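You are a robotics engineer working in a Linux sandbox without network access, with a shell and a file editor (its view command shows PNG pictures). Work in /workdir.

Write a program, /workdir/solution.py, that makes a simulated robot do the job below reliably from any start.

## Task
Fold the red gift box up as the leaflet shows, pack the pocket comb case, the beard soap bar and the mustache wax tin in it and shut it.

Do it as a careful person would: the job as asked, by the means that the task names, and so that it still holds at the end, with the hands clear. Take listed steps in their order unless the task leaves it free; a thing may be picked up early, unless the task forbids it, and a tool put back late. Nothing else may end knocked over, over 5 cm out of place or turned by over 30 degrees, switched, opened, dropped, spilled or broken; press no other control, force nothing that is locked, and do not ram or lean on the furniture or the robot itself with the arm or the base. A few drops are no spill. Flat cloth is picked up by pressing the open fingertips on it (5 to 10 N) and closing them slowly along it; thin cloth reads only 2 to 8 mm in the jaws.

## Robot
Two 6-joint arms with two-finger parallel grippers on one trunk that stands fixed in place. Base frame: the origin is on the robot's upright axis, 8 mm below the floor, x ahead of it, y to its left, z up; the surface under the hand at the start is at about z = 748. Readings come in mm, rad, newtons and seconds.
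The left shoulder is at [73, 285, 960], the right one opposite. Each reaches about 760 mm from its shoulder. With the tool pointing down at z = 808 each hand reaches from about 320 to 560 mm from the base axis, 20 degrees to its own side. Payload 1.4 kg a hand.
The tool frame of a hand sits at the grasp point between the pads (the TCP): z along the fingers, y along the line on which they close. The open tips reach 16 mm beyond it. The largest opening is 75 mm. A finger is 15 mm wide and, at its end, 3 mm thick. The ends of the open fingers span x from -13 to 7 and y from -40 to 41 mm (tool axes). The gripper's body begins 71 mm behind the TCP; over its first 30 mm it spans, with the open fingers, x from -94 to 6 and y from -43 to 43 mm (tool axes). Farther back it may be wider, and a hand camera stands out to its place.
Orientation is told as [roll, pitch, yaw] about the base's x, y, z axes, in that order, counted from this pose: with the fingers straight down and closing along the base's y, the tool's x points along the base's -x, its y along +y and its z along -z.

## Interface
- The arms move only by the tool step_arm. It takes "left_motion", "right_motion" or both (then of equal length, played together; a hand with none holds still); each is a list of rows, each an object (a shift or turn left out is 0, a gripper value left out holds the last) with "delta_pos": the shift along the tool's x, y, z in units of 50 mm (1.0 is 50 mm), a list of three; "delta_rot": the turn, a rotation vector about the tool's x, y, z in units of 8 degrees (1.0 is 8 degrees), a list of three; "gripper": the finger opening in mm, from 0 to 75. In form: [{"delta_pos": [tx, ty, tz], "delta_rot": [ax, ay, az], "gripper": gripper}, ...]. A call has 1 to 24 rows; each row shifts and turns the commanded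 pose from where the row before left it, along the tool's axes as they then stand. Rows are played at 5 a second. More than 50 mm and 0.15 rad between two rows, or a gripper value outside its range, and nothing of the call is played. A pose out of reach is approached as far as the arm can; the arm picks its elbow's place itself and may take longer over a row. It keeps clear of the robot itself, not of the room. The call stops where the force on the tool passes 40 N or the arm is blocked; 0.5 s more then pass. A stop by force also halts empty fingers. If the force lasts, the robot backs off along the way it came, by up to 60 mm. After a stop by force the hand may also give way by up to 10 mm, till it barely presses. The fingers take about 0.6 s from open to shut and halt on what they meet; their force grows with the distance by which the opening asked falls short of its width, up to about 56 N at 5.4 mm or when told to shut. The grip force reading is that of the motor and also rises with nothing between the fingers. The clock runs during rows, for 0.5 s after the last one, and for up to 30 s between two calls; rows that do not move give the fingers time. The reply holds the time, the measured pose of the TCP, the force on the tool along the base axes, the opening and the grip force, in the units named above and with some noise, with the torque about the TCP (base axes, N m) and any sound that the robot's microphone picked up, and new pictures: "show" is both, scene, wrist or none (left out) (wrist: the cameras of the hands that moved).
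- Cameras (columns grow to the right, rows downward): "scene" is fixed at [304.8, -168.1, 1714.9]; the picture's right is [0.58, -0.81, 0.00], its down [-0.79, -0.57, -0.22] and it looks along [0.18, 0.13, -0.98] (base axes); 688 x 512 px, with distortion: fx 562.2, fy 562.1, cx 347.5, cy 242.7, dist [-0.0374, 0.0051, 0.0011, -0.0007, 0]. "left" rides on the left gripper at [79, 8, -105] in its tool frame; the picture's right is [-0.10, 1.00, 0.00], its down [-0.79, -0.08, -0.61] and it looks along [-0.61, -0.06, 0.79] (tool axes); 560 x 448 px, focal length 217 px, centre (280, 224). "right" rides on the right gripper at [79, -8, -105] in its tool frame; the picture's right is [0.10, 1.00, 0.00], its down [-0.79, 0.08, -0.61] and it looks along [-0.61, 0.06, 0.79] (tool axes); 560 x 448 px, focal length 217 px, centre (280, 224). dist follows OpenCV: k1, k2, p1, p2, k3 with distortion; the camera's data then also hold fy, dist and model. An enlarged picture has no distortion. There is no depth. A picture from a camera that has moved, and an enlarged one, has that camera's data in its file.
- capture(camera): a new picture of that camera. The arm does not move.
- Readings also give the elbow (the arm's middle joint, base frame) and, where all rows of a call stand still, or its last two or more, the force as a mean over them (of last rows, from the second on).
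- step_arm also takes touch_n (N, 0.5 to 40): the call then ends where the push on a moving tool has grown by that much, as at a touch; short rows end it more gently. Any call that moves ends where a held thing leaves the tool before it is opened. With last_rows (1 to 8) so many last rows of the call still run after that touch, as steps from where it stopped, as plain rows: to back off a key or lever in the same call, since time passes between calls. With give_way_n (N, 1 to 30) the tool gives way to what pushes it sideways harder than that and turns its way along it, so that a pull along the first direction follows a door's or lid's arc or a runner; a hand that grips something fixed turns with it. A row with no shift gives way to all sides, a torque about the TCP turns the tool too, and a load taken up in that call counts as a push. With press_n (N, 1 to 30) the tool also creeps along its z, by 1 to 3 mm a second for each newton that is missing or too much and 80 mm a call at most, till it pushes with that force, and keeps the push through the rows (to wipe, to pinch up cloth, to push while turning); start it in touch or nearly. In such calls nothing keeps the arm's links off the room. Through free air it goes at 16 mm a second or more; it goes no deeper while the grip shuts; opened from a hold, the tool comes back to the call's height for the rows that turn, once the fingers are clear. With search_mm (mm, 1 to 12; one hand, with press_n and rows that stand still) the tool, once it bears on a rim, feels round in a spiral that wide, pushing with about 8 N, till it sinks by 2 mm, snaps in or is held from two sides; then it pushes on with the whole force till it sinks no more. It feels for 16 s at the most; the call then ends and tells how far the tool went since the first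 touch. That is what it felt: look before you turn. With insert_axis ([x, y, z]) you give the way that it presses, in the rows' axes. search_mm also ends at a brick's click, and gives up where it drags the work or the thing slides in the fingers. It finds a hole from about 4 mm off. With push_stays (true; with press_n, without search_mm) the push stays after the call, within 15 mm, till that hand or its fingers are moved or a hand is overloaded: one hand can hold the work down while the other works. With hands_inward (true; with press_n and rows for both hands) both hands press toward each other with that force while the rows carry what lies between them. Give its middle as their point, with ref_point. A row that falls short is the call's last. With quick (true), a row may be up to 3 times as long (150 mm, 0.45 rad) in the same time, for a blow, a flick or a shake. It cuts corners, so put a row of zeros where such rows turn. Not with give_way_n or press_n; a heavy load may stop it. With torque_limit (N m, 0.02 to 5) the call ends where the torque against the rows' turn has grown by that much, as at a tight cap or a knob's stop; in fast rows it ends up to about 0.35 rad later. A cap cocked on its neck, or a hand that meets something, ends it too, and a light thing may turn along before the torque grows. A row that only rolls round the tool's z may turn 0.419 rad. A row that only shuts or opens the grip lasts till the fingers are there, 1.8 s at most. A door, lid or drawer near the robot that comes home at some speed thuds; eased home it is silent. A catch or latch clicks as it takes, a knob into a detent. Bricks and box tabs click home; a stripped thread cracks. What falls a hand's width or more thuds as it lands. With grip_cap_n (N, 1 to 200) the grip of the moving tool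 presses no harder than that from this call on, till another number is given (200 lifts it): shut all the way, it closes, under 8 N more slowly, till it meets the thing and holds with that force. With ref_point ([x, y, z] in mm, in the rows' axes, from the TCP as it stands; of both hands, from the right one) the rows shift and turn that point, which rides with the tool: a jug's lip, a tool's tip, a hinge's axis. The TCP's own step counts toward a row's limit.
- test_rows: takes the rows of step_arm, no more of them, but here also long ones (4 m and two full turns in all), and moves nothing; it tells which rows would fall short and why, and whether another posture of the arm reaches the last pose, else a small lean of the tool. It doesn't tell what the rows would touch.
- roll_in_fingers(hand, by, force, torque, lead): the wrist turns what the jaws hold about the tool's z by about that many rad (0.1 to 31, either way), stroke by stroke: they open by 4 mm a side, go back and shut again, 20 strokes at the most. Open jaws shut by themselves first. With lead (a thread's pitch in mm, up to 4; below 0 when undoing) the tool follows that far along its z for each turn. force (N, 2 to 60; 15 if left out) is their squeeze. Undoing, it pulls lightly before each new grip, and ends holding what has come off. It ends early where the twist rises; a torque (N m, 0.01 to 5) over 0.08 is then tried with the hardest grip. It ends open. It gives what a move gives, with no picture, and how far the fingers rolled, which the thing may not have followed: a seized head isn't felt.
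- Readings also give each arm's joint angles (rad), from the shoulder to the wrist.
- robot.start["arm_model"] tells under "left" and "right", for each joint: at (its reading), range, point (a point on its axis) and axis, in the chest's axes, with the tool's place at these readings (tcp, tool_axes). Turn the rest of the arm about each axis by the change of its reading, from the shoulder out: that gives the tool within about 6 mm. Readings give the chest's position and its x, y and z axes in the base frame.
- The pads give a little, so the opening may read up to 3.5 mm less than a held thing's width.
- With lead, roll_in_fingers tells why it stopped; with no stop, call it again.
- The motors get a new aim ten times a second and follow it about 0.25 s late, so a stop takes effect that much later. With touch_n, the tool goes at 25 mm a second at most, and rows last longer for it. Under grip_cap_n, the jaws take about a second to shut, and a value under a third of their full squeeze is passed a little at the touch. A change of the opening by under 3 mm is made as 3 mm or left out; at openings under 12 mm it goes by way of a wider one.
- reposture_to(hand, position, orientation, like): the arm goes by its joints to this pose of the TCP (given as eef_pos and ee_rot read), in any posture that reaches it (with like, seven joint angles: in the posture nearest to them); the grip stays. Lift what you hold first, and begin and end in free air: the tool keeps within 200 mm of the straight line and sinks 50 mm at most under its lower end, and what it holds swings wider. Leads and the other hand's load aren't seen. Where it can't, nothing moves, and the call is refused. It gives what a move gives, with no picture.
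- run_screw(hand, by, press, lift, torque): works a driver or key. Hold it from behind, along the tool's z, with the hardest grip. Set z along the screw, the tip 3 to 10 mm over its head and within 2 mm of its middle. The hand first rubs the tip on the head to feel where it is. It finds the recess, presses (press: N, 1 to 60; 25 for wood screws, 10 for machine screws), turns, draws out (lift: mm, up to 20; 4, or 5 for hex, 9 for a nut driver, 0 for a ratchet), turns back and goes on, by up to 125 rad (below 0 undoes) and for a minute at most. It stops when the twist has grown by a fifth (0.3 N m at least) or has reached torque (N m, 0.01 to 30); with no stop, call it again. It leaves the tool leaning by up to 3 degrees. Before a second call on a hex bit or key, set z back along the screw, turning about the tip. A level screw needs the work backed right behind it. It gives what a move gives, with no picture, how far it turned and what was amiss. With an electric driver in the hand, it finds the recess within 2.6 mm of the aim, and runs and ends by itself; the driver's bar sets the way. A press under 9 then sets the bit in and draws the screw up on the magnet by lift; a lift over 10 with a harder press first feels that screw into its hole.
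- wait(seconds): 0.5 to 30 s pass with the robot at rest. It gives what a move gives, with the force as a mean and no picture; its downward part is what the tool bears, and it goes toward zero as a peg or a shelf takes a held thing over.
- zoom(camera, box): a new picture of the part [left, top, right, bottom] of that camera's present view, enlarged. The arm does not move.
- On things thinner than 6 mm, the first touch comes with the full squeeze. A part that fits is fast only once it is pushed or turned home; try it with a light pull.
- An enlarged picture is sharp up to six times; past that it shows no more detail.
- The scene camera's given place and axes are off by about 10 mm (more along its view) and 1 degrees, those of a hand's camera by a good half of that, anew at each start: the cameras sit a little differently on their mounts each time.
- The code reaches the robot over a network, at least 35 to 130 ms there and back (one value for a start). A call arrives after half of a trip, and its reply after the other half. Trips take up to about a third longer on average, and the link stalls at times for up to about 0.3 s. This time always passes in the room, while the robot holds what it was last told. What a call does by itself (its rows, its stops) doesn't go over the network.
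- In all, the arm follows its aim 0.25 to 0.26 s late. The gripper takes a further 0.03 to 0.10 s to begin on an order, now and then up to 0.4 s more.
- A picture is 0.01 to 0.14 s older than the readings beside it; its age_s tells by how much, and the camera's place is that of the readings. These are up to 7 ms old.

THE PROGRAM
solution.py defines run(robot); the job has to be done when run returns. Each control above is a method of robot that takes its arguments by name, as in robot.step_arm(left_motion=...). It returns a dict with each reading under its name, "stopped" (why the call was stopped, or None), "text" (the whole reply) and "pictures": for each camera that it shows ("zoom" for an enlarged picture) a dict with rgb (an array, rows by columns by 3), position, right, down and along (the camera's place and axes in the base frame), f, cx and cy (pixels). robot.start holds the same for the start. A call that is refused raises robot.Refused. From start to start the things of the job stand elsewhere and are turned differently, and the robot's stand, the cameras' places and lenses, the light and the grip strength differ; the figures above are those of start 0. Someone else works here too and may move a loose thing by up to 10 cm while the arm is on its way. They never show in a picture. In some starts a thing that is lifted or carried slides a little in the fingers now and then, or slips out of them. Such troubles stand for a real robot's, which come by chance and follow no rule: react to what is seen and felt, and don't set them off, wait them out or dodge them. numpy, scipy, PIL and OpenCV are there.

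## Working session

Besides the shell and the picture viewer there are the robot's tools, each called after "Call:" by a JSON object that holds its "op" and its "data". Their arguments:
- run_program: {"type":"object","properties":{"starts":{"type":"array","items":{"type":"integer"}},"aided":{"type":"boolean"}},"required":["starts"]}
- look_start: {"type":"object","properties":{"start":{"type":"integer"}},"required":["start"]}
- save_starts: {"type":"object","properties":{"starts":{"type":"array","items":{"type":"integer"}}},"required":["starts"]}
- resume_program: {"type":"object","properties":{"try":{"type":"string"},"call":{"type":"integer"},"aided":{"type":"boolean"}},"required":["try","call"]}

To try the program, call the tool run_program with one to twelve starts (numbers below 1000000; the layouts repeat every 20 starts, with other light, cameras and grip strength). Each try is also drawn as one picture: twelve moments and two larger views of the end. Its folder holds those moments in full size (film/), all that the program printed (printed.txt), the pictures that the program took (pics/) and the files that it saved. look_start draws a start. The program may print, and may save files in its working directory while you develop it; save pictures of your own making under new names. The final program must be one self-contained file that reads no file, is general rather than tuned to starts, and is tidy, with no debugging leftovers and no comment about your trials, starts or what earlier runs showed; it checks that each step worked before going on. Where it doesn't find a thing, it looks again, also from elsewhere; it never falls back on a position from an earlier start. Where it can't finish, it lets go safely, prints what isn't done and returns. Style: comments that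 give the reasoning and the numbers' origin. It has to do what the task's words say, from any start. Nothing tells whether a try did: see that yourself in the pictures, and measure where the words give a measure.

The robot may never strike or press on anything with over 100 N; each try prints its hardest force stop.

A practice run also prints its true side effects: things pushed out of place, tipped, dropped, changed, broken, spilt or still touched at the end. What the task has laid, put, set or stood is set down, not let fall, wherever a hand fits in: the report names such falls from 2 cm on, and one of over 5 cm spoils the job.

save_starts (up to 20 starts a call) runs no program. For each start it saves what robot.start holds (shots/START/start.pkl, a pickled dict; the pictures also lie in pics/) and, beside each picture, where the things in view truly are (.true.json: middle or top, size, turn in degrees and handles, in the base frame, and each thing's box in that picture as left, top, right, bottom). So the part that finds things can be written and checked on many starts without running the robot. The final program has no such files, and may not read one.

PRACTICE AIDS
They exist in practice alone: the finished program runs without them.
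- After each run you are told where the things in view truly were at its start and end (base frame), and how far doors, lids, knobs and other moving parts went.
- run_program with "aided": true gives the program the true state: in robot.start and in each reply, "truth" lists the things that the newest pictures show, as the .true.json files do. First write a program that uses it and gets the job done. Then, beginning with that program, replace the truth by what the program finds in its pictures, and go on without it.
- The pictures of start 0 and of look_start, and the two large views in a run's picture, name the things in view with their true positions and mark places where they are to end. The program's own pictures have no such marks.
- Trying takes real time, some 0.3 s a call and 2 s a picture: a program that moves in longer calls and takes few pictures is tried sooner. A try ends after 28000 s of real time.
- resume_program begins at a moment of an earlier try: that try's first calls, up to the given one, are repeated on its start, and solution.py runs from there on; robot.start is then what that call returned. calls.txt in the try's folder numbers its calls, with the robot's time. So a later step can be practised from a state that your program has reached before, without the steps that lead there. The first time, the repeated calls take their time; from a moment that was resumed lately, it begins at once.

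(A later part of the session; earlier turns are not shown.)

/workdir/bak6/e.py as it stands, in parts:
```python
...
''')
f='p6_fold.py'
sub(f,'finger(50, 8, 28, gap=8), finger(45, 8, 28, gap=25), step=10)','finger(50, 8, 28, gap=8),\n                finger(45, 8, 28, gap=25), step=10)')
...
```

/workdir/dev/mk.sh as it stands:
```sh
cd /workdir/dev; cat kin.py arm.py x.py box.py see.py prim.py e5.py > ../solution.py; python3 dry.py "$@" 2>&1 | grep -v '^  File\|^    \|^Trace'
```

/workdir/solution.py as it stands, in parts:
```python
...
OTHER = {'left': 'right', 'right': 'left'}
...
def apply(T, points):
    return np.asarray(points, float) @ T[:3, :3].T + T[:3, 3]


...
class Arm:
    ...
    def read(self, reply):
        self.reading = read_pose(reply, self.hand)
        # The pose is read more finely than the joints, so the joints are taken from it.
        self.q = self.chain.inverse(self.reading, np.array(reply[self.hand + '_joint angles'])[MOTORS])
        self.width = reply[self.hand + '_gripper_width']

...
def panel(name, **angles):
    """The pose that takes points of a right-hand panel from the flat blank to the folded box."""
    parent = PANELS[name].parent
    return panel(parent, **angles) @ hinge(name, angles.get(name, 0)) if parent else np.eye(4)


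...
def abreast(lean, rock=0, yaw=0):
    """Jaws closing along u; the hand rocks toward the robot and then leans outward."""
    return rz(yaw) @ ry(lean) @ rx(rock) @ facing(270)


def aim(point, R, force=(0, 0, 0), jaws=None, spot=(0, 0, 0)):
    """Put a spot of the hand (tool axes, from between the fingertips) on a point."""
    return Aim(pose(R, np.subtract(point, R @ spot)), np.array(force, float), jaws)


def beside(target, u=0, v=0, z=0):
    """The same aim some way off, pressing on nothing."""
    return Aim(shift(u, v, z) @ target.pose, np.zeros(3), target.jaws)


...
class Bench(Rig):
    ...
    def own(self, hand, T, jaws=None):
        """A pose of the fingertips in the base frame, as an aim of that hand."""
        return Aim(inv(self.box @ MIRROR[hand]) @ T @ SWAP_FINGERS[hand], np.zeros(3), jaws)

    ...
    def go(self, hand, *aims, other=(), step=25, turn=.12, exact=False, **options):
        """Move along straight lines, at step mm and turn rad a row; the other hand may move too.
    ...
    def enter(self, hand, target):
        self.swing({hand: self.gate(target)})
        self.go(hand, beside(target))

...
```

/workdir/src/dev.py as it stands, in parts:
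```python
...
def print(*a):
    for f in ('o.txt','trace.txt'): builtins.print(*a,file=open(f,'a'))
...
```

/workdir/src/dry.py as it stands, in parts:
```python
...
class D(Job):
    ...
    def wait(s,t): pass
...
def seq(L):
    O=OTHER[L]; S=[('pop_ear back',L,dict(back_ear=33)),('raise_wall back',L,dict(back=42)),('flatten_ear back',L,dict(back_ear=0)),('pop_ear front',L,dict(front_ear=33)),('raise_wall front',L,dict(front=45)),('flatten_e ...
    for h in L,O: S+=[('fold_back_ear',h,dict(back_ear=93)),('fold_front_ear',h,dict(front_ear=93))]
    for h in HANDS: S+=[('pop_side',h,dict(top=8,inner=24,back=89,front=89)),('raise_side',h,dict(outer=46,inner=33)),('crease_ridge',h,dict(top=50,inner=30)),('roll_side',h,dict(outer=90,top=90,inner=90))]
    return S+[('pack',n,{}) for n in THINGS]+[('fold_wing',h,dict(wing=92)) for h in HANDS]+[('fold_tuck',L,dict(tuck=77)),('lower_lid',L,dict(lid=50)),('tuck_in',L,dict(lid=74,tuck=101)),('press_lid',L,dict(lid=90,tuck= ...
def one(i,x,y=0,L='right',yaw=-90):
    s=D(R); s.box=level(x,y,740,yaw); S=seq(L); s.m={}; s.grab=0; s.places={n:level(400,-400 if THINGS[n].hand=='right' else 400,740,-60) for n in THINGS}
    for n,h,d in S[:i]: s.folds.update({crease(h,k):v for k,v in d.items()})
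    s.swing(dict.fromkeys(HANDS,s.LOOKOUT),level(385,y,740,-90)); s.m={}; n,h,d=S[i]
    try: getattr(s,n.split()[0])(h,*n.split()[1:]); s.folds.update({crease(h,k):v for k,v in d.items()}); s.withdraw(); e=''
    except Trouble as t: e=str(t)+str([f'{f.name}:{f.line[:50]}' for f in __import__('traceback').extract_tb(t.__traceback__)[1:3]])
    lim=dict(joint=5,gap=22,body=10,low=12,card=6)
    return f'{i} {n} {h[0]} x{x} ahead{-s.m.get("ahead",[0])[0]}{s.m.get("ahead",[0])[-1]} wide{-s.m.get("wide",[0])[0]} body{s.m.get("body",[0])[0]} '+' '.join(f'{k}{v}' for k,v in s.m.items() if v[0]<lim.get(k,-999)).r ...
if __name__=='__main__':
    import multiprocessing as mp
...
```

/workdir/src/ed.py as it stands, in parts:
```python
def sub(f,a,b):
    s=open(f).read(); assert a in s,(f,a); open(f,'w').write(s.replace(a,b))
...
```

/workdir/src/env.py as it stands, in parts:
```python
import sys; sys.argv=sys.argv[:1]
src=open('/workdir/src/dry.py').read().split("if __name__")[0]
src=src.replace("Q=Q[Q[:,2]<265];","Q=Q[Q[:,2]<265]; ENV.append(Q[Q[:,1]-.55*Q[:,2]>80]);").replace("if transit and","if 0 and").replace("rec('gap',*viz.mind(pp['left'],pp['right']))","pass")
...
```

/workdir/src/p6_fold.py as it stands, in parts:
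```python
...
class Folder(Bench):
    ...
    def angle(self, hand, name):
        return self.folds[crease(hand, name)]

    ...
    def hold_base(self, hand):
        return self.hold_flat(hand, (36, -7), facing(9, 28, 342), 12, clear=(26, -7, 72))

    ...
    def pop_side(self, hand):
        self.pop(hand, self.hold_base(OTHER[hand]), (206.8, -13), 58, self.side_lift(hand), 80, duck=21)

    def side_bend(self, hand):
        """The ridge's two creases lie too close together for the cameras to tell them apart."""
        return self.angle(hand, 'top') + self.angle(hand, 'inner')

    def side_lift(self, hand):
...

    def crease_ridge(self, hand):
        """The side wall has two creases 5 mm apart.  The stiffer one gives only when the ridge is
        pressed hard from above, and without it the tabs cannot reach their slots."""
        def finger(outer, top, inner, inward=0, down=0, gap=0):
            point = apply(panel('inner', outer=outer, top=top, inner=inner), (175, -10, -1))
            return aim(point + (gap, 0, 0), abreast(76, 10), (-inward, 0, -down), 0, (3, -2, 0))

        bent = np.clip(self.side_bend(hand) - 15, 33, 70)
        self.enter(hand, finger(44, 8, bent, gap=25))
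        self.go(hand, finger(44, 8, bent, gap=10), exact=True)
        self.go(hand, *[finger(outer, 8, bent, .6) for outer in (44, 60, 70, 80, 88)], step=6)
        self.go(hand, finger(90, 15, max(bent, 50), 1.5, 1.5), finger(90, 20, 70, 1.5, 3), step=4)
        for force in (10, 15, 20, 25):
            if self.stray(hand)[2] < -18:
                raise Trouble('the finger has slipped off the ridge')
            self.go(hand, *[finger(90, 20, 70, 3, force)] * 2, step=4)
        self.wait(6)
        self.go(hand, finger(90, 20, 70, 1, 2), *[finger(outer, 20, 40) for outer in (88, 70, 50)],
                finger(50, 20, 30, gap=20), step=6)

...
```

View /workdir/v/a.png

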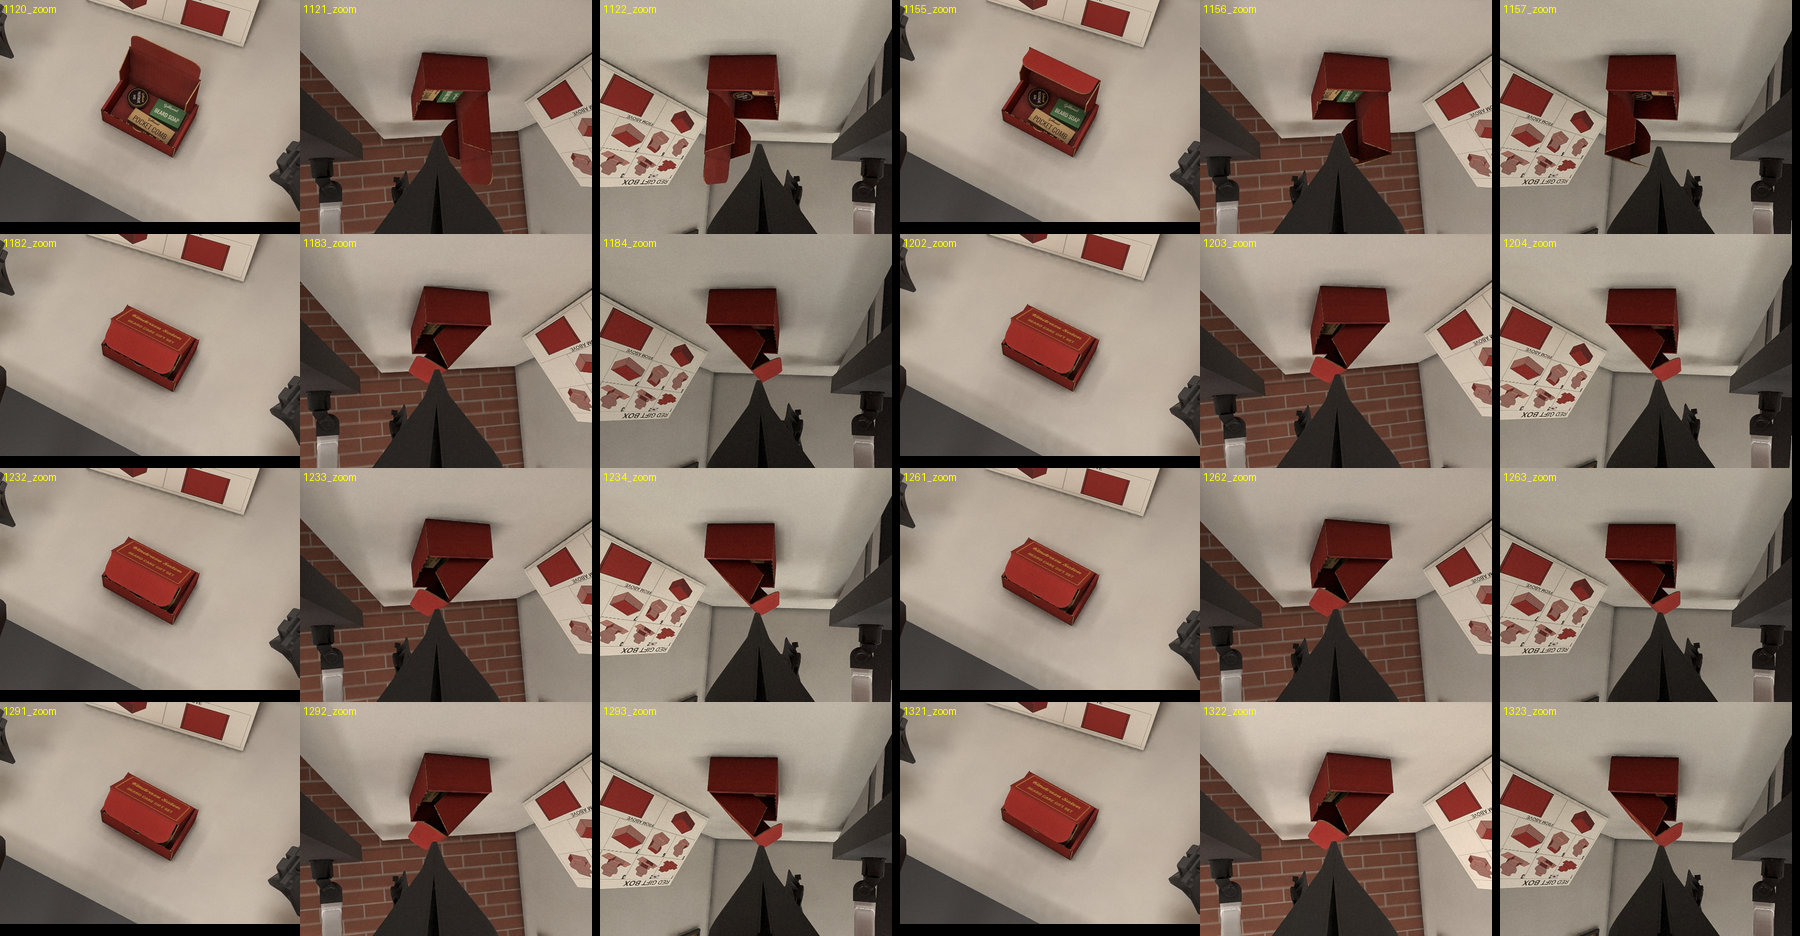

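```bash
cd /workdir/src; cat mk.sh; echo ----; cat dev.py; echo ----; cat res.sh; echo ----; cat tk.sh; echo ----; cat x100.py; echo ----; cat x.py; echo; ls ../runs | sed -n '/^127/,$p' | tr '\n' ' '
```

```text
# sh mk.sh [python lines appended]  -> dev build;  FINAL=1 sh mk.sh -> final build
cd /workdir/src; cat p[0-9]*.py > ../solution.py
[ -n "$FINAL" ] || { cat dev.py >> ../solution.py; echo "$*" >> ../solution.py; }
python3 -m py_compile ../solution.py
----

# ======================= development layer (never part of the final file) =======================
import pickle,builtins,sys,time,traceback
np.set_printoptions(suppress=True,precision=1,linewidth=200)
def print(*a):
    for f in ('o.txt','trace.txt'): builtins.print(*a,file=open(f,'a'))
def trace(*a): builtins.print(*a,file=open('trace.txt','a'))
GEO=pickle.load(open('/workdir/dev/truthgeo.pkl','rb'))[0]
FULL={'comb case':'pocket comb case','soap bar':'beard soap bar','wax tin':'mustache wax tin'}
def short(k): return ''.join({'left':'L','right':'R','front':'f','back':'b','lid':'l','tuck':'tk','front_ear':'fe','back_ear':'be','outer':'o','top':'t','inner':'i','wing':'w'}[w] for w in k.split())
def tkey(n): return n.replace('lid wing','wing').replace('wall top','top').replace(' wall','').replace(' ear','_ear').replace(' flap','')
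def tfolds(s):
    T={tkey(n[13:]):t for n,t in s.truth.items() if 'now' in t}; A={n:t['now'] for n,t in T.items()}
    def tilt(n):
        a=s.box[:3,:3].T@T[n]['axis']*(1 if 'left' in n else -1); return np.degrees(np.arctan2(a[2],a[1]))
    for n in T:
        if 'back_ear' in n: A.setdefault('back',tilt(n))
        if 'front_ear' in n: A.setdefault('front',-tilt(n))
    for n in T:
        if 'wing' in n: A.setdefault('lid',(tilt(n)+90)%360-90-A.get('back',91 if s.folds['back']>60 else s.folds['back']))
    return A
def tbox(s):
    X=[];Y=[];yaw=None
    for n,t in s.truth.items():
        if n=='red gift box': X.append([0,0]);Y.append(t['centre'][:2]); yaw=t['yaw']; s.__dict__.setdefault('tz',t['foot_top_z'][0])
        if n[13:] in ('front wall','back wall','left outer wall','right outer wall'): X.append(GEO[n[13:]+':pivot']);Y.append(t['pivot'][:2])
    if yaw is None: return None
    X=np.array(X);Y=np.array(Y);a=X-X.mean(0);b=Y-Y.mean(0); c,n=cos_sin(yaw)
    R=rz(np.degrees(np.arctan2((a[:,0]*b[:,1]-a[:,1]*b[:,0]).sum()+3000*n,(a*b).sum()+3000*c)))
    return s.G@pose(R,np.r_[Y.mean(0)-R[:2,:2]@X.mean(0),s.tz])
def titem(s,n):
    t=s.truth.get(FULL[n]); return None if t is None else s.G@level(*t['centre'][:2],t['foot_top_z'][0],t['yaw'])
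def rel(A,B): D=inv(A)@B; return np.r_[D[:2,3],yaw_of(D)]
class Dev(Job):
    G=np.eye(4); calls=0; truth={}; shown={}; nview=0; tag=''; CHEAT=()
    def call(s,control,**a):
        r=Job.call(s,control,**a); s.calls+=1; s.reply={k:v for k,v in r.items() if k!='pictures'}
        new={t['name']:t for t in r.get('truth',[])}; s.truth={**s.truth,**new} if control=='zoom' else new
        for l in r['text'].split('\n'):
            if l.startswith(('stopped','heard')) or 'out of reach' in l: (trace if 'held thing' in l and not s.carrying else print)('  !!',s.calls,where(),l[:170].replace('; the commanded pose is now the measured one',''))
        return r
    def state(s,hands):
        B=tbox(s); A=tfolds(s); ch={k:v for k,v in A.items() if abs(v-s.shown.get(k,0))>(.4 if v<6 else 1.5)}; s.shown={**s.shown,**ch}
        trace(s.calls,where(),*['%s%s g%.0f F%s'%(h[0].upper(),s.own(h,s.arms[h].tip()).pose[:3,3],s.arms[h].width,np.int32(np.round((inv(s.box@MIRROR[h]))[:3,:3]@s.reply.get(h+'_wrist_force',(0,0,0))))) for h in hands],
            '' if B is None or np.abs(rel(s.box,B)).max()<1.5 else 'box%s'%rel(s.box,B),*["%s=%.*f"%(short(k),int(abs(v)<6),v) for k,v in sorted(ch.items())],
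            *['%s%s t%s'%(n[:4],np.int32(np.round(apply(inv(s.arms[THINGS[n].hand].tip())@s.G,s.truth[FULL[n]]['centre']))),s.truth[FULL[n]].get('tilt')) for n in THINGS if s.carrying and FULL[n] in s.truth and norm(titem(s,n)[:3,3]-s.arms[THINGS[n].hand].tip()[:3,3])<40])
    SLOW=()
    def go(s,hand,*a,**k):
        if where() in s.SLOW:
            for x in a: Job.go(s,hand,x,**k); s.hand_view(OTHER[hand],s.arms[hand].tip()[:3,3],90); s.hand_view(hand,s.arms[hand].tip()[:3,3],70); s.state([hand])
            raise Failure('slow')
        Job.go(s,hand,*a,**k); s.state([hand]+[OTHER[hand]]*bool(k.get('other')))
    def wait(s,t): Job.wait(s,t); s.state([])
    def log(s,cam,v):
        pic=s.lastpic; pickle.dump(dict(call=s.calls,cam=cam,by=where(),pic={**pic,'rgb':cv2.imencode('.jpg',pic['rgb'],[1,96,cv2.IMWRITE_JPEG_SAMPLING_FACTOR,cv2.IMWRITE_JPEG_SAMPLING_FACTOR_444])[1]},T=v.T,box=s.box,G=s.G,truth=s.truth,tips={h:a.tip() for h,a in s.arms.items()},widths={h:a.width for h,a in s.arms.items()}),open('views.pkl','ab')); return v
    def scene_view(s,*a): return s.log('scene',Job.scene_view(s,*a))
    def hand_view(s,h,*a): return s.log(h,Job.hand_view(s,h,*a))
    def calibrate(s):
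        Job.calibrate(s); B=tbox(s)
        if B is not None: s.G=s.box@inv(B)
        print('cal',s.calls,'box',s.box[:3,3],'%.0f'%yaw_of(s.box),'gauge',None if B is None else (s.box-B)[:3,3],'leaflet',None if s.leaflet is None else rel(np.eye(4),s.leaflet))
    def inspect(s,creases):
        B0,F0=s.box,dict(s.folds); o=''; s.truth={}
        try: Job.inspect(s,creases)
        finally:
            B=tbox(s); A=tfolds(s)
            if B is not None: o='err%s'%rel(B,s.box) if np.abs(rel(B,s.box)).max()>2 else ''
            pickle.dump(dict(call=s.calls,creases=creases,box0=B0,folds0=F0,box=s.box,folds=dict(s.folds),tbox=B,tfolds=A,tag=s.tag,locked=set(s.locked)),open('insp.pkl','ab'))
            print(s.calls,s.tag,*['mv%s'%np.int32(rel(B0,s.box))]*int(np.abs(rel(B0,s.box)).max()>3),*[o]*bool(o),*['sh%.2f'%s.share]*int(s.share<.72),*['%s=%.0f%s'%(short(k),v,'(%.0f)'%A[k] if abs(A.get(k,v)-v)>4 else '') for k,v in sorted(s.folds.items()) if k in creases or (abs(v-F0[k])>6 or abs(A.get(k,v)-v)>8) and k[-3:] not in('top','ner')])
    def find(s,n):
        T=Job.find(s,n); A=titem(s,n); trace('find',n,rel(np.eye(4),T))
        if A is not None and norm((T-A)[:2,3])>5: print('  find err',n,(T-A)[:2,3])
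        if s.folds['back']>60 and abs(rel(s.box,T)[0])<100: print('  in',n[:4],np.int32(rel(s.box,T)))
        return T
    def save(s,name):
        d={k:v for k,v in s.__dict__.items() if k not in('robot','views','lastpic')}; d['arms']={h:{**a.__dict__,'goal':tuple(a.goal),'chain':a.chain.__dict__} for h,a in s.arms.items()}; d['way_out']={}
        pickle.dump(d,open(name+'.pkl','wb')); print('--',name,s.calls)
def where():
    f=sys._getframe(1)
    while f and (f.f_code.co_name in ('call','play','go','wait','state','swing','settle','log','scene_view','hand_view','search','<listcomp>','<lambda>','enter','leave')): f=f.f_back
    return '%s:%d'%(f.f_code.co_name,f.f_lineno-f.f_code.co_firstlineno) if f else '?'
_mf=Measurement.fit
def _m(s,*a): r=_mf(s,*a); Dev.share=r[2]; return r
Measurement.fit=_m
_vi=View.__init__
def _v(s,p,T): Dev.lastpic=p; _vi(s,p,T)
View.__init__=_v
def _tagged(n):
    f=getattr(Job,n)
    def g(s,*a,**k): s.tag=n+''.join(' '+x[0] for x in a if isinstance(x,str)); return f(s,*a,**k)
    setattr(Dev,n,g)
for _n in 'drag ease_inward put_aside pack pop_ear raise_wall flatten_ear stand_back stand_front fold_back_ear fold_front_ear pop_side raise_side latch_side fold_wing fold_tuck lower_lid tuck_in press_lid'.split(): _tagged(_n)
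def load(robot,f):
    s=Dev.__new__(Dev); s.__dict__=pickle.load(open(f,'rb')); s.robot=robot; s.__dict__.pop('share',0)
    for h,d in list(s.arms.items()):
        a=Arm.__new__(Arm); a.__dict__=d; c=Chain.__new__(Chain); c.__dict__=d['chain']; a.chain=c; a.goal=Waypoint(*a.goal); s.arms[h]=a
    return s
RESUME=UNTIL=None
def run(robot):
    steps=Job.STEPS; t0=time.time()
    if RESUME: s=min((load(robot,f) for f in __import__('glob').glob('/workdir/runs/%s*/%s.pkl'%RESUME)),key=lambda s:np.mean([norm(np.subtract(t['centre'],s.truth[t['name']]['centre'])) for t in robot.start['truth'] if 'centre' in t and t['name'] in s.truth])); steps=steps[steps.index(RESUME[1])+1:]
    else: s=Dev(robot)
    try:
        for step in steps:
            getattr(s,step)(); s.save(step)
            if step==UNTIL: break
        else: print('DONE')
    except (Trouble,Failure) as e: print('FAILED',s.calls,repr(e),[f'{f.name}:{f.lineno}' for f in traceback.extract_tb(e.__traceback__)][1:])
    except Exception: print('CRASH',traceback.format_exc())
    with suppress(Failure): s.back_off(); s.get_clear()
    print('real %.0f s'%(time.time()-t0))
----
# sh res.sh 118 : outcome of each try, troubles, and repeated actions
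for d in /workdir/runs/$1_*; do echo "== ${d##*start} $(grep -E '^(DONE|FAILED|CRASH)' $d/o.txt | cut -c1-120) $(grep -E '^-- ' $d/o.txt | tail -1) | $(grep -E '^[0-9]+ [a-z]' $d/o.txt | awk '{print $2 (length($3)==1?$3:"")}' | uniq -c | awk '$1>1 && ($2!="drag" || $1>3){printf "%sx%s ",$2,$1}')"
grep -vE '^([0-9]+ |--|cal|real|DONE|FAILED|  in |  find err)|heard: click, click' $d/o.txt | cut -c1-130 | uniq | head -6
grep -q DONE $d/o.txt || grep -E '^[0-9]+ ' $d/o.txt | tail -${2:-4} | cut -c1-130; done
----
d=$(ls -td /workdir/runs/*/ | head -1); echo $d; cut -c1-130 $d/o.txt; grep -E 'tuck_in:(2[89]|3)|press_lid:[235]' $d/trace.txt | sed 's/R\[.*\] g0 F\[[^]]*\]//' | cut -c1-130 | head -${1:-12}
----
def run(robot):
    s=load(robot,'/workdir/runs/128_start100/fold_flaps.pkl')
    for a in s.arms.values():
        old=a.reading; a.read(robot.start); a.command=a.reading@inv(old)@a.command
    try:
        s.folds.update(X100)
        s.inspect(X100); s.inspect(X100); print('box',s.box[:3,3],yaw_of(s.box))
        if 'lid' not in X100: s.bend('right', s.fold_tuck, 70, tuck=73); s.shut_lid()
        else: s.bend('right', s.tuck_in, 62, tries=2, lid=78, tuck=95)
        print('DONE')
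    except (Trouble,Failure) as e: print('FAILED',s.calls,repr(e))
    except Exception: print('CRASH',traceback.format_exc())
----
from lv import *
R=pickle.load(open('/tmp/tins.pkl','rb'))
ring=unit(thing_outline('wax tin'))[:,:2]
def f(im,th):
    P=np.float32((ring[:,None]*np.arange(15,29.1,.5)[:,None]+36)*2); c=cv2.remap(im,P[...,0],P[...,1],1); y=c[...,1]-c[...,2]
    return ((y[:,5:-5]-np.maximum(y[:,:-10],y[:,10:])).max(1)>th).mean()
np.set_printoptions(precision=2)
for th in .01,.015,.02,.03,.05:
    print(th,np.sort([f(x[-1],th) for x in R if x[0]])[:10],np.sort([f(x[-1],th) for x in R if not x[0]])[::-1][:14])
print([(x[1:4],f(x[-1],.02)) for x in R if not x[0] and f(x[-1],.02)>.3][:8])
print([(x[1:4],float(f(x[-1],.025))) for x in R if x[0] and f(x[-1],.025)<.5])
print([(x[1:4],np.int32(x[4][:2,3]).tolist(),float(f(x[-1],.025))) for x in R if not x[0] and f(x[-1],.025)>.1])

127_start100 127_start102 127_start103 127_start105 127_start106 127_start107 127_start108 127_start109 127_start111 127_start112 127_start115 127_start118 128_start100 128_start106 128_start108 129_start100 130_start100 131_start100 132_start100 133_start36 134_start106 135_start106 136_start106 137_start106 138_start100 139_start106 140_start100 141_start100 142_start54 143_start100 144_start120 144_start121 144_start123 144_start124 144_start126 144_start128 144_start130 144_start133 144_start134 144_start136 144_start137 144_start139 145_start134 146_start142 146_start143 146_start145 146_start147 146_start149 146_start151 146_start152 146_start153 146_start154 146_start155 146_start158 146_start174 __pycache__ solution.py 
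```

```bash
cd /workdir; sed -n 118,375p solution.py
```

```text
    return cv2.pointPolygonTest(np.float32(outline), (float(point[0]), float(point[1])), True)


def nearest_rotation(M):
    u, _, vt = np.linalg.svd(M)
    return u @ vt


# ---------------------------------------------------------------------------- the arms

DOWN = np.diag([-1., 1., -1.])      # the tool's axes at zero roll, pitch and yaw
TIP = shift(-1, 0, 15.5)            # from the TCP to the middle of the fingertips
MOTORS = [0, 1, 3, 4, 5, 6]         # the third of the seven joint readings is always zero

# What kind of joints these are, from the shoulder to the wrist: identified by comparing the commands,
# the readings and the hand cameras' true poses.  What differs from one set-up to the next is calibrated.
STIFFNESS = np.array([80, 80, 80, 10, 10, 10.])         # of the servos, N m / rad
LAG = np.radians([.2, .8, .6, .42, .4, .38])            # friction: a motor stops short by this
SAG = np.radians([0, .05, .14, .4, .45, 0])             # bending behind the motor, per N m
HANG = np.radians([0, 0, 0, .1, .12, .15])              # slack taken up by gravity
PLAY = np.radians([.18, .06, .04, .04, .04, .02])       # slack taken up by the last motion
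MASSES = (1.47, .98, .47, .4, .6)                       # kg: upper arm to gripper

Waypoint = namedtuple('Waypoint', 'q force jaws')       # joints, push on the world, opening


def read_pose(reply, hand):
    R = Rotation.from_euler('xyz', reply[hand + '_ee_rot']).as_matrix()
    return pose(R @ DOWN, reply[hand + '_eef_pos'])


class Chain:
    """The nominal kinematics of one arm, by which the robot reads and commands its tool."""

    def __init__(self, model, chest):
        self.home = np.array(model['at'])[MOTORS]
        self.limits = np.array(model['range'])[MOTORS]
        self.points = np.array(model['point'])[MOTORS] + chest
        self.axes = unit(np.array(model['axis'])[MOTORS])
        self.tool = pose(nearest_rotation(np.transpose(model['tool_axes'])), model['tcp'] + chest)

    def frames(self, q):
        """The tool's pose, its Jacobian and a point on each joint's axis."""
        R, p, axes, points = np.eye(3), np.zeros(3), [], []
        for axis, point, angle in zip(self.axes, self.points, q - self.home):
            axes.append(R @ axis)
            points.append(R @ point + p)
            R = R @ rotv(axis * angle)
            p = points[-1] - R @ point
        T, axes, points = pose(R, p) @ self.tool, np.array(axes), np.array(points)
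        return T, np.vstack([np.cross(axes, T[:3, 3] - points).T, axes.T]), points

    def forward(self, q):
        return self.frames(q)[0]

    def inverse(self, T, q, limits=None):
        """Joint angles near q that give the pose T.  At a joint's limit, the place is kept before the turn."""
        low, high = (self.limits if limits is None else limits).T
        weight = np.array([6, 6, 6, 200, 200, 200.])
        for _ in range(60):
            now, J, _ = self.frames(q)
            miss = weight * np.r_[T[:3, 3] - now[:3, 3], logr(T[:3, :3] @ now[:3, :3].T)]
            J = J * weight[:, None]
            step = np.linalg.solve(J.T @ J + 100 * np.eye(6), J.T @ miss)
            J[:, np.where(step < 0, q <= low, q >= high)] = 0
            step = np.linalg.solve(J.T @ J + 100 * np.eye(6), J.T @ miss)
            if norm(step) < 2e-5:
                break
            q = np.clip(q + step * min(1, .4 / np.abs(step).max()), low, high)
        return q


class Arm:
    """One arm as it really is: where its fingertips are, and what to command to put them there."""

    def __init__(self, hand, start):
        self.hand = hand
        self.chain = Chain(start['arm_model'][hand], np.round(start['chest position']))
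        self.offsets, self.base = np.zeros(6), np.eye(4)    # errors that the calibration finds
        self.mount = self.nominal_mount = None              # the hand camera, seen from the tip
        self.way = np.zeros(6)                              # the way each joint last moved, -1..1
        # Command minus reading, per joint, as a linear function of traits(); learnt in free air.
        self.lead = np.c_[np.zeros((6, 2)), LAG]
        self.lead_cov = np.tile(np.diag(np.radians([.5, .05, .12]) ** 2), (6, 1, 1))
        self.read(start)
        self.first_load = self.gravity(self.q)
        self.rest()

    def read(self, reply):
        self.reading = read_pose(reply, self.hand)
        # The pose is read more finely than the joints, so the joints are taken from it.
        self.q = self.chain.inverse(self.reading, np.array(reply[self.hand + '_joint angles'])[MOTORS])
        self.width = reply[self.hand + '_gripper_width']

    def rest(self):
        """Take the measured state for the commanded one, as the robot does after a stop."""
        self.command, self.sent_jaws = self.reading, self.width
        self.goal = Waypoint(self.q, np.zeros(3), float(np.clip(self.width, 0, 75)))

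    def gravity(self, q):
        T, J, points = self.chain.frames(q)
        centres = np.vstack([(points[1:5] + points[2:6]) / 2, apply(T, (-40, 0, -90))])
        torque = np.zeros(6)
        for n, (centre, mass) in enumerate(zip(centres, MASSES), 2):
            lever = centre - points[:n]
            torque[:n] += 9.81e-3 * mass * (J[4, :n] * lever[:, 0] - J[3, :n] * lever[:, 1])
        return torque

    def flex(self, q):
        load = self.gravity(q)
        return SAG * load + HANG * np.tanh(load / .05) - PLAY * self.way

    def traits(self, q):
        return np.c_[np.ones(6), (self.gravity(q) - self.first_load) * [1, 1, 1, 8, 8, 0], self.way]

    def learn(self, before):
        """Kalman update of self.lead for the joints that have just moved freely."""
        traits = self.traits(self.q)
        surprise = self.chain.inverse(self.command, self.q) - self.q - (traits * self.lead).sum(1)
        for j, (f, cov) in enumerate(zip(traits, self.lead_cov)):
            if abs(self.q[j] - before[j]) > .012 and .9 < abs(self.way[j]) < 1.1:
                cov[0, 0] += np.radians(.05) ** 2
                gain = cov @ f / (f @ cov @ f + np.radians(.2) ** 2)
                self.lead[j] += gain * surprise[j]
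                cov -= np.outer(gain, f @ cov)

    def tip(self, q=None):
        """True pose of the fingertips at the joint readings q (the present ones by default)."""
        q = self.q if q is None else q
        return self.base @ self.chain.forward(q + self.offsets + self.flex(q)) @ TIP

    def hides(self, q, camera, points):
        """The share of the points that the arm would hide from a camera; it is about 100 mm thick."""
        T, _, joints = self.chain.frames(q)
        beads = np.linspace(joints, [*joints[1:], T[:3, 3]], 8).reshape(-1, 1, 3) - camera[:3, 3]
        return (norm(np.cross(beads, unit(points - camera[:3, 3])), axis=2) < 50).any(0).mean()

    def error(self):
        return (self.tip() - self.tip(self.goal.q))[:3, 3]

    def solve(self, T, near=None):
        """Joint readings at which the fingertips truly have the pose T.  High above the table the wrist
        may meet its limit; the hand is then allowed to lean by 13 degrees."""
        near = self.chain.home * [1, 1, 1, 1, 1, 0] if near is None else near
        limits = self.chain.limits + self.offsets[:, None] + [.03, -.03]
        tool = inv(self.base) @ T @ inv(TIP)
        q = self.chain.inverse(tool, near + self.offsets, limits)
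        if not alike(self.chain.forward(q), tool, 1.5, .23):
            raise Trouble(f'the {self.hand} hand cannot reach {np.round(T[:3, 3])}')
        return q - self.offsets - self.flex(q - self.offsets)

    def line(self, targets, step, turn):
        """Waypoints along straight lines through the (pose, force, jaws) targets."""
        path, (q, force, jaws), A = [], self.goal, self.tip(self.goal.q)
        for B, end_force, end_jaws in targets:
            end_jaws = jaws if end_jaws is None else end_jaws
            length, angle = apart(A, B)
            count = int(np.ceil(max(1, length / step, angle / turn, norm(end_force - force) / 3.01)))
            for part in np.arange(1, count + 1) / count:
                q = self.solve(between(A, B, part), q)
                path.append(Waypoint(q, force + part * (end_force - force), jaws + part * (end_jaws - jaws)))
            A, force, jaws = B, end_force, end_jaws
        return path

    def arc(self, T, jaws):
        """Waypoints to the pose T that are straight in the joints, for large turns in free air."""
        end, count = self.solve(T), 1
        while True:
            joints = np.linspace(self.goal.q, end, count + 1)
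            poses = [self.chain.forward(q) for q in joints]
            if all(alike(A, B, 38, .115) for A, B in zip(poses, poses[1:])):
                return [Waypoint(q, np.zeros(3), self.goal.jaws if jaws is None else jaws) for q in joints[1:]]
            count += 1 + count // 3

    def row(self, point, last):
        """The step_arm row that leads to a waypoint.  The joints are springs, so a force is made
        by commanding each of them past its place by the torque it needs over its stiffness."""
        change = point.q - self.goal.q
        self.way = self.way + (np.sign(change) - self.way) * np.minimum(1, np.abs(change) / .004)
        self.goal = point
        T, J, _ = self.chain.frames(point.q + self.offsets)
        force = self.base[:3, :3].T @ point.force
        give = J.T @ np.r_[force, np.cross(TIP[2, 3] * T[:3, 2], force)] / 1000 / STIFFNESS
        T = self.chain.forward(point.q + (self.traits(point.q) * self.lead).sum(1) + give)
        length, angle = apart(self.command, T)
        T = between(self.command, T, 1 / max(1, length / 49, angle / .147))     # a row's limits
        delta, self.command = inv(self.command) @ T, T
        row = {'delta_pos': (delta[:3, 3] / 50).tolist(),
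               'delta_rot': (logr(delta[:3, :3]) / np.radians(8)).tolist()}
        # The gripper does not make changes of under 3 mm well, so small ones are saved up.
        if abs(point.jaws - self.sent_jaws) >= 3 or (last and point.jaws != self.sent_jaws):
            self.sent_jaws = point.jaws
            row['gripper'] = float(np.clip(point.jaws, 0, 75))
        return row


class Rig:
    """Both arms: plays waypoints on the robot and deals with its stops."""

    def __init__(self, robot):
        self.robot = robot
        self.arms = {hand: Arm(hand, robot.start) for hand in HANDS}
        self.clicks = 0             # tabs heard clicking home
        self.carrying = None        # the held thing's name, and the aim at which it was picked up

    def call(self, control, **arguments):
        try:
            reply = getattr(self.robot, control)(**arguments)
        except self.robot.Refused as refusal:
            raise Failure(f'the robot refused a call: {refusal}') from None
        for arm in self.arms.values():
            if arm.hand + '_eef_pos' in reply:
                arm.read(reply)
        self.clicks += ''.join(re.findall(r'heard:.*', reply.get('text', ''))).count('click')
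        return reply

    def wait(self, seconds):
        self.call('wait', seconds=seconds)

    def play(self, paths, **options):
        """Play waypoints for one or both hands together; the shorter path waits at its end."""
        paths = {hand: path or [self.arms[hand].goal] for hand, path in paths.items()}
        done, total = 0, max(map(len, paths.values()))
        while done < total:
            numbers = range(done, min(total, done + 24))
            rows = {hand + '_motion': [self.arms[hand].row(path[min(n, len(path) - 1)], n >= len(path) - 1)
                                       for n in numbers] for hand, path in paths.items()}
            reply = self.call('step_arm', **rows, **options)
            stop = reply['stopped']
            if stop and 'held thing' in stop and not self.carrying:
                # A flap sliding out from between the fingers ends the call too; that is harmless.
                for hand, arm in self.arms.items():
                    arm.command, arm.sent_jaws = arm.reading, arm.width
                    paths.setdefault(hand, [arm.goal])
                row = re.search(r'in row (\d+)', reply['text'])
                done += int(row[1]) if row else len(numbers)
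                total = max(total, done + 1)
            elif stop or 'out of reach' in reply['text']:
                for hand, arm in self.arms.items():
                    if stop or f'{hand} hand out of reach' in reply['text']:
                        arm.rest()
                raise Trouble(stop or 'a pose was out of reach')
            else:
                done += len(numbers)
        return reply

    def settle(self, hands):
        """Creep up to within 1 mm of the goal by leaning on the joints that friction holds back."""
        for _ in range(4):
            hands = [hand for hand in hands if norm(self.arms[hand].error()) > 1]
            if not hands:
                return
            for arm in map(self.arms.get, hands):
                short = arm.goal.q - arm.q
                onward = arm.way * np.sign(short) > .5
                way = np.where(onward, arm.way + .7 * short / arm.lead[:, 2], .8 * np.sign(short))
                arm.way = np.where(np.abs(short) < np.radians([.1, .15, .15, .2, .2, .4]), arm.way, np.clip(way, -3, 3))
            self.play({hand: [] for hand in hands})
```

```bash
cd /workdir/src; cat ed.py; python3 - <<'EOF'
p='p6_fold.py'; s=open(p).read()
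old='''        self.hold_base(OTHER[hand])
        jaws = 70

        def finger(outer, top, inner, push=0, gap=0):'''
new='''        self.hold_base(OTHER[hand])
        if self.side_bend(hand) > 58:
            self.hoist_side(hand)
        jaws = 70

        def finger(outer, top, inner, push=0, gap=0):'''
assert s.count(old)==1; s=s.replace(old,new)
old='''    def crease_ridge(self, hand):'''
new='''    def hoist_side(self, hand):
        """A push may fold the end over and leave the outer wall lying.  The end then serves as a handle:
        lifting it upright starts the wall's crease and straightens its own."""
        now = {name: self.angle(hand, name) for name in ('outer', 'top', 'inner')}
        R = abreast(10, 33)

        def grip(outer, jaws=None, lift=0):
            return aim(apply(panel('inner', outer=outer, inner=80 - outer), (188, -5, 1)), R, (0, 0, lift), jaws)

        end = aim(apply(panel('inner', **now), (206.8, -5, 1)), R, jaws=34)
        self.enter(hand, beside(end, z=25))
        self.go(hand, beside(end, z=10), exact=True)
        self.go(hand, beside(end, z=-18), step=8)
        self.go(hand, *[beside(end, z=-18)._replace(jaws=0)] * 10, grip_cap_n=14)
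        self.go(hand, *[grip(outer, lift=1) for outer in np.linspace(now['outer'], 58, 6)], step=5)
        self.wait(6)
        self.go(hand, grip(35), *[grip(35, 34)] * 3, beside(grip(35), z=35), step=8, grip_cap_n=200)

    def crease_ridge(self, hand):'''
assert s.count(old)==1; s=s.replace(old,new)
open(p,'w').write(s)
EOF
cat > /tmp/d2.py <<'EOF'
import sys; sys.argv=sys.argv[:1]
src=open('/workdir/src/dry.py').read().split("if __name__")[0]
src=src.replace("('pop_side',h,dict(top=8,inner=24,","('pop_side',h,dict(outer=10,top=2,inner=82,")
exec(src)
for i in 13,17:
    for x in 383,399: print(one(i,x))
EOF
python3 /tmp/d2.py; sh mk.sh; grep -n "^def panel" -A12 ../solution.py
```

```text
def sub(f,a,b):
    s=open(f).read(); assert a in s,(f,a); open(f,'w').write(s.replace(a,b))
def cut(f,a,b,new):
    s=open(f).read(); i=s.index(a); j=s.index(b,i) if b else len(s); open(f,'w').write(s[:i]+new+s[j:])
13 raise_side l x383 ahead0[-285    7   13] wide295 body44  
13 raise_side l x399 ahead0[-285    7   13] wide295 body60  
17 raise_side r x383 ahead0[285   7  13] wide295 body44  
17 raise_side r x399 ahead0[285   7  13] wide295 body60  
424:def panel(name, **angles):
425-    """The pose that takes points of a right-hand panel from the flat blank to the folded box."""
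426-    parent = PANELS[name].parent
427-    return panel(parent, **angles) @ hinge(name, angles.get(name, 0)) if parent else np.eye(4)
428-
429-
430-SHEETS = [(side, name) for name in PANELS for side in HANDS if side == 'right' or name not in MIDDLE]
431-CREASES = [crease(*sheet) for sheet in SHEETS[1:]]
432-CORNERS = [np.array([(u, v, 1) for u, v in PANELS[name].outline]) for _, name in SHEETS]
433-
434-
435-def sheet_poses(folds):
436-    """The poses of all panels, left and right, for these fold angles."""
```

```bash
cd /workdir/src; python3 -c "
from ed import *
sub('p6_fold.py','beside(grip(35), z=35), step=8, grip_cap_n=200)','beside(grip(35), z=35), step=8)')"; sh mk.sh
```

```text
(no output)
```

Call:
{"op": "run_program", "data": {"starts": [154,155], "aided": true}}

```text
start 154: the program ran to its end; ended at 2081 s after 1203 calls; force stops 0; side effects: none; picture: runs/147_start154/film.png
truly, at the start (base frame, mm): red gift box middle [298.0, -159.0, 742.0], turned -97.0 degrees; pocket comb case middle [478.0, -444.0, 749.0], turned 73.0 degrees; red gift box inside top [302.0, -159.0, 743.0], turned -97.0 degrees; beard soap bar middle [292.0, -422.0, 750.0], turned 68.0 degrees; mustache wax tin middle [326.0, 195.0, 750.0], turned -111.0 degrees; red gift box left wall top middle [315.0, -11.0, 742.0], turned to 0.0 degrees (shut 90.0, open 0.0); red gift box left outer wall middle [311.0, -42.0, 742.0], turned to -0.0 degrees (shut 90.0, open 0.0); red gift box left front ear middle [228.0, -40.0, 742.0], turned to -0.0 degrees (shut 90.0, open 0.0); red gift box left inner wall middle [318.0, 19.0, 742.0], turned to 0.0 degrees (shut 90.0, open 0.0); red gift box left back ear middle [393.0, -59.0, 742.0], turned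 to 0.0 degrees (shut 90.0, open 0.0); red gift box front wall middle [214.0, -149.0, 742.0], turned to 0.0 degrees (shut 90.0, open 0.0); red gift box right outer wall middle [285.0, -276.0, 742.0], turned to -0.0 degrees (shut 90.0, open 0.0); red gift box right wall top middle [281.0, -307.0, 742.0], turned to 0.0 degrees (shut 90.0, open 0.0); red gift box right inner wall middle [278.0, -338.0, 742.0], turned to 0.0 degrees (shut 90.0, open 0.0); red gift box right front ear middle [203.0, -259.0, 742.0], turned to -0.0 degrees (shut 90.0, open 0.0); red gift box right back ear middle [368.0, -278.0, 742.0], turned to 0.0 degrees (shut 90.0, open 0.0)
truly, at the end (base frame, mm): red gift box middle [395.0, -1.0, 742.0], turned -92.0 degrees; red gift box inside top [399.0, -2.0, 743.0], turned -92.0 degrees; mustache wax tin middle [426.0, 44.0, 752.0], turned -11.0 degrees; red gift box left wall top middle [398.0, 85.0, 800.0], turned to 95.8 degrees (shut 90.0, open 0.0); red gift box right wall top middle [392.0, -88.0, 800.0], turned to 94.8 degrees (shut 90.0, open 0.0); red gift box left outer wall middle [398.0, 87.0, 771.0], turned to 89.6 degrees (shut 90.0, open 0.0); red gift box left lid wing middle [397.0, 79.0, 776.0], turned to 89.0 degrees (shut 90.0, open 0.0); red gift box left inner wall middle [398.0, 82.0, 771.0], turned to 83.5 degrees (shut 90.0, open 0.0); red gift box right outer wall middle [392.0, -90.0, 771.0], turned to 89.6 degrees (shut 90.0, open 0.0); red gift box right lid wing middle [391.0, -80.0, 776.0], turned to 93.4 degrees (shut 90.0, open 0.0); red gift box left back ear middle [429.0, 83.0, 769.0], turned to 90.1 degrees (shut 90.0, open 0.0); red gift box lid middle [395.0, -1.0, 798.0], turned to 91.1 degrees (shut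 90.0, open 0.0); red gift box front wall middle [338.0, 0.0, 771.0], turned to 89.4 degrees (shut 90.0, open 0.0); red gift box tuck flap middle [341.0, 0.0, 770.0], turned to 88.4 degrees (shut 90.0, open 0.0); red gift box back wall middle [450.0, -3.0, 771.0], turned to 91.0 degrees (shut 90.0, open 0.0)
truly, parts that move: red gift box left wall top turns from 90 (shut) to 0 (open) degrees: 0 at the start, -0.9 to 99.5 on the way, 95.8 at the end; red gift box left outer wall turns from 90 (shut) to 0 (open) degrees: -0 at the start, -0.3 to 90.5 on the way, 89.6 at the end; red gift box left front ear turns from 90 (shut) to 0 (open) degrees: -0 at the start, -37.8 to 156.2 on the way, 89.7 at the end; red gift box left inner wall turns from 90 (shut) to 0 (open) degrees: 0 at the start, 0 to 100.2 on the way, 83.5 at the end; red gift box left back ear turns from 90 (shut) to 0 (open) degrees: 0 at the start, -31 to 162.9 on the way, 90.1 at the end; red gift box front wall turns from 90 (shut) to 0 (open) degrees: 0 at the start, 0 to 154.9 on the way, 89.4 at the end; red gift box right outer wall turns from 90 (shut) to 0 (open) degrees: -0 at the start, -0.8 to 90.5 on the way, 89.6 at the end; red gift box right wall top turns from 90 (shut) to 0 (open) degrees: 0 at the start, -0.4 to 96 on the way, 94.8 at the end

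start 155: the program ran to its end; ended at 2133 s after 1219 calls; force stops 0; side effects: none; picture: runs/147_start155/film.png
truly, at the start (base frame, mm): red gift box middle [421.0, 48.0, 744.0], turned 8.0 degrees; pocket comb case middle [533.0, -148.0, 751.0], turned 154.0 degrees; red gift box inside top [420.0, 52.0, 745.0], turned 8.0 degrees; beard soap bar middle [408.0, -253.0, 753.0], turned -169.0 degrees; mustache wax tin middle [220.0, 203.0, 752.0], turned 91.0 degrees; red gift box left back ear middle [300.0, 115.0, 744.0], turned to 0.0 degrees (shut 90.0, open 0.0); red gift box left wall top middle [273.0, 27.0, 744.0], turned to 0.0 degrees (shut 90.0, open 0.0); red gift box left inner wall middle [243.0, 23.0, 744.0], turned to 0.0 degrees (shut 90.0, open 0.0); red gift box left outer wall middle [304.0, 32.0, 744.0], turned to -0.0 degrees (shut 90.0, open 0.0); red gift box left lid wing middle [296.0, 203.0, 744.0], turned to 0.0 degrees (shut 90.0, open 0.0); red gift box left front ear middle [323.0, -50.0, 744.0], turned to -0.0 degrees (shut 90.0, open 0.0); red gift box back wall middle [409.0, 132.0, 744.0], turned to -0.0 degrees (shut 90.0, open 0.0); red gift box lid middle [397.0, 215.0, 744.0], turned to -0.0 degrees (shut 90.0, open 0.0); red gift box front wall middle [433.0, -36.0, 744.0], turned to 0.0 degrees (shut 90.0, open 0.0); red gift box tuck flap middle [386.0, 295.0, 744.0], turned to -0.0 degrees (shut 90.0, open 0.0); red gift box right back ear middle [519.0, 146.0, 744.0], turned to 0.0 degrees (shut 90.0, open 0.0)
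truly, at the end (base frame, mm): red gift box middle [393.0, -1.0, 744.0], turned -92.0 degrees; pocket comb case middle [377.0, -19.0, 753.0], turned -87.0 degrees; red gift box inside top [397.0, -1.0, 745.0], turned -92.0 degrees; red gift box left wall top middle [395.0, 85.0, 802.0], turned to 96.2 degrees (shut 90.0, open 0.0); red gift box right wall top middle [390.0, -87.0, 802.0], turned to 95.7 degrees (shut 90.0, open 0.0); red gift box right front ear middle [359.0, -86.0, 772.0], turned to 89.5 degrees (shut 90.0, open 0.0); red gift box left outer wall middle [395.0, 88.0, 773.0], turned to 89.6 degrees (shut 90.0, open 0.0); red gift box right outer wall middle [390.0, -89.0, 773.0], turned to 89.6 degrees (shut 90.0, open 0.0); red gift box left lid wing middle [394.0, 80.0, 778.0], turned to 88.2 degrees (shut 90.0, open 0.0); red gift box left inner wall middle [395.0, 83.0, 773.0], turned to 83.9 degrees (shut 90.0, open 0.0); red gift box right inner wall middle [390.0, -84.0, 773.0], turned to 84.1 degrees (shut 90.0, open 0.0); red gift box right lid wing middle [390.0, -80.0, 778.0], turned to 92.8 degrees (shut 90.0, open 0.0); red gift box right back ear middle [421.0, -88.0, 771.0], turned to 89.5 degrees (shut 90.0, open 0.0); red gift box left back ear middle [426.0, 85.0, 771.0], turned to 89.6 degrees (shut 90.0, open 0.0); red gift box lid middle [393.0, -1.0, 800.0], turned to 91.1 degrees (shut 90.0, open 0.0); red gift box front wall middle [336.0, 1.0, 773.0], turned to 89.3 degrees (shut 90.0, open 0.0)
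truly, parts that move: red gift box left back ear turns from 90 (shut) to 0 (open) degrees: 0 at the start, -30.5 to 159.9 on the way, 89.6 at the end; red gift box left wall top turns from 90 (shut) to 0 (open) degrees: 0 at the start, -0.8 to 103.2 on the way, 96.2 at the end; red gift box left inner wall turns from 90 (shut) to 0 (open) degrees: 0 at the start, 0 to 104 on the way, 83.9 at the end; red gift box left outer wall turns from 90 (shut) to 0 (open) degrees: -0 at the start, -0.1 to 90.5 on the way, 89.6 at the end; red gift box left lid wing turns from 90 (shut) to 0 (open) degrees: 0 at the start, -0.3 to 149.2 on the way, 88.2 at the end; red gift box left front ear turns from 90 (shut) to 0 (open) degrees: -0 at the start, -37.9 to 157.8 on the way, 89.5 at the end; red gift box back wall turns from 90 (shut) to 0 (open) degrees: -0 at the start, -0.1 to 153.4 on the way, 91 at the end; red gift box lid turns from 90 (shut) to 0 (open) degrees: -0 at the start, -1.7 to 91.1 on the way, 91.1 at the end
```

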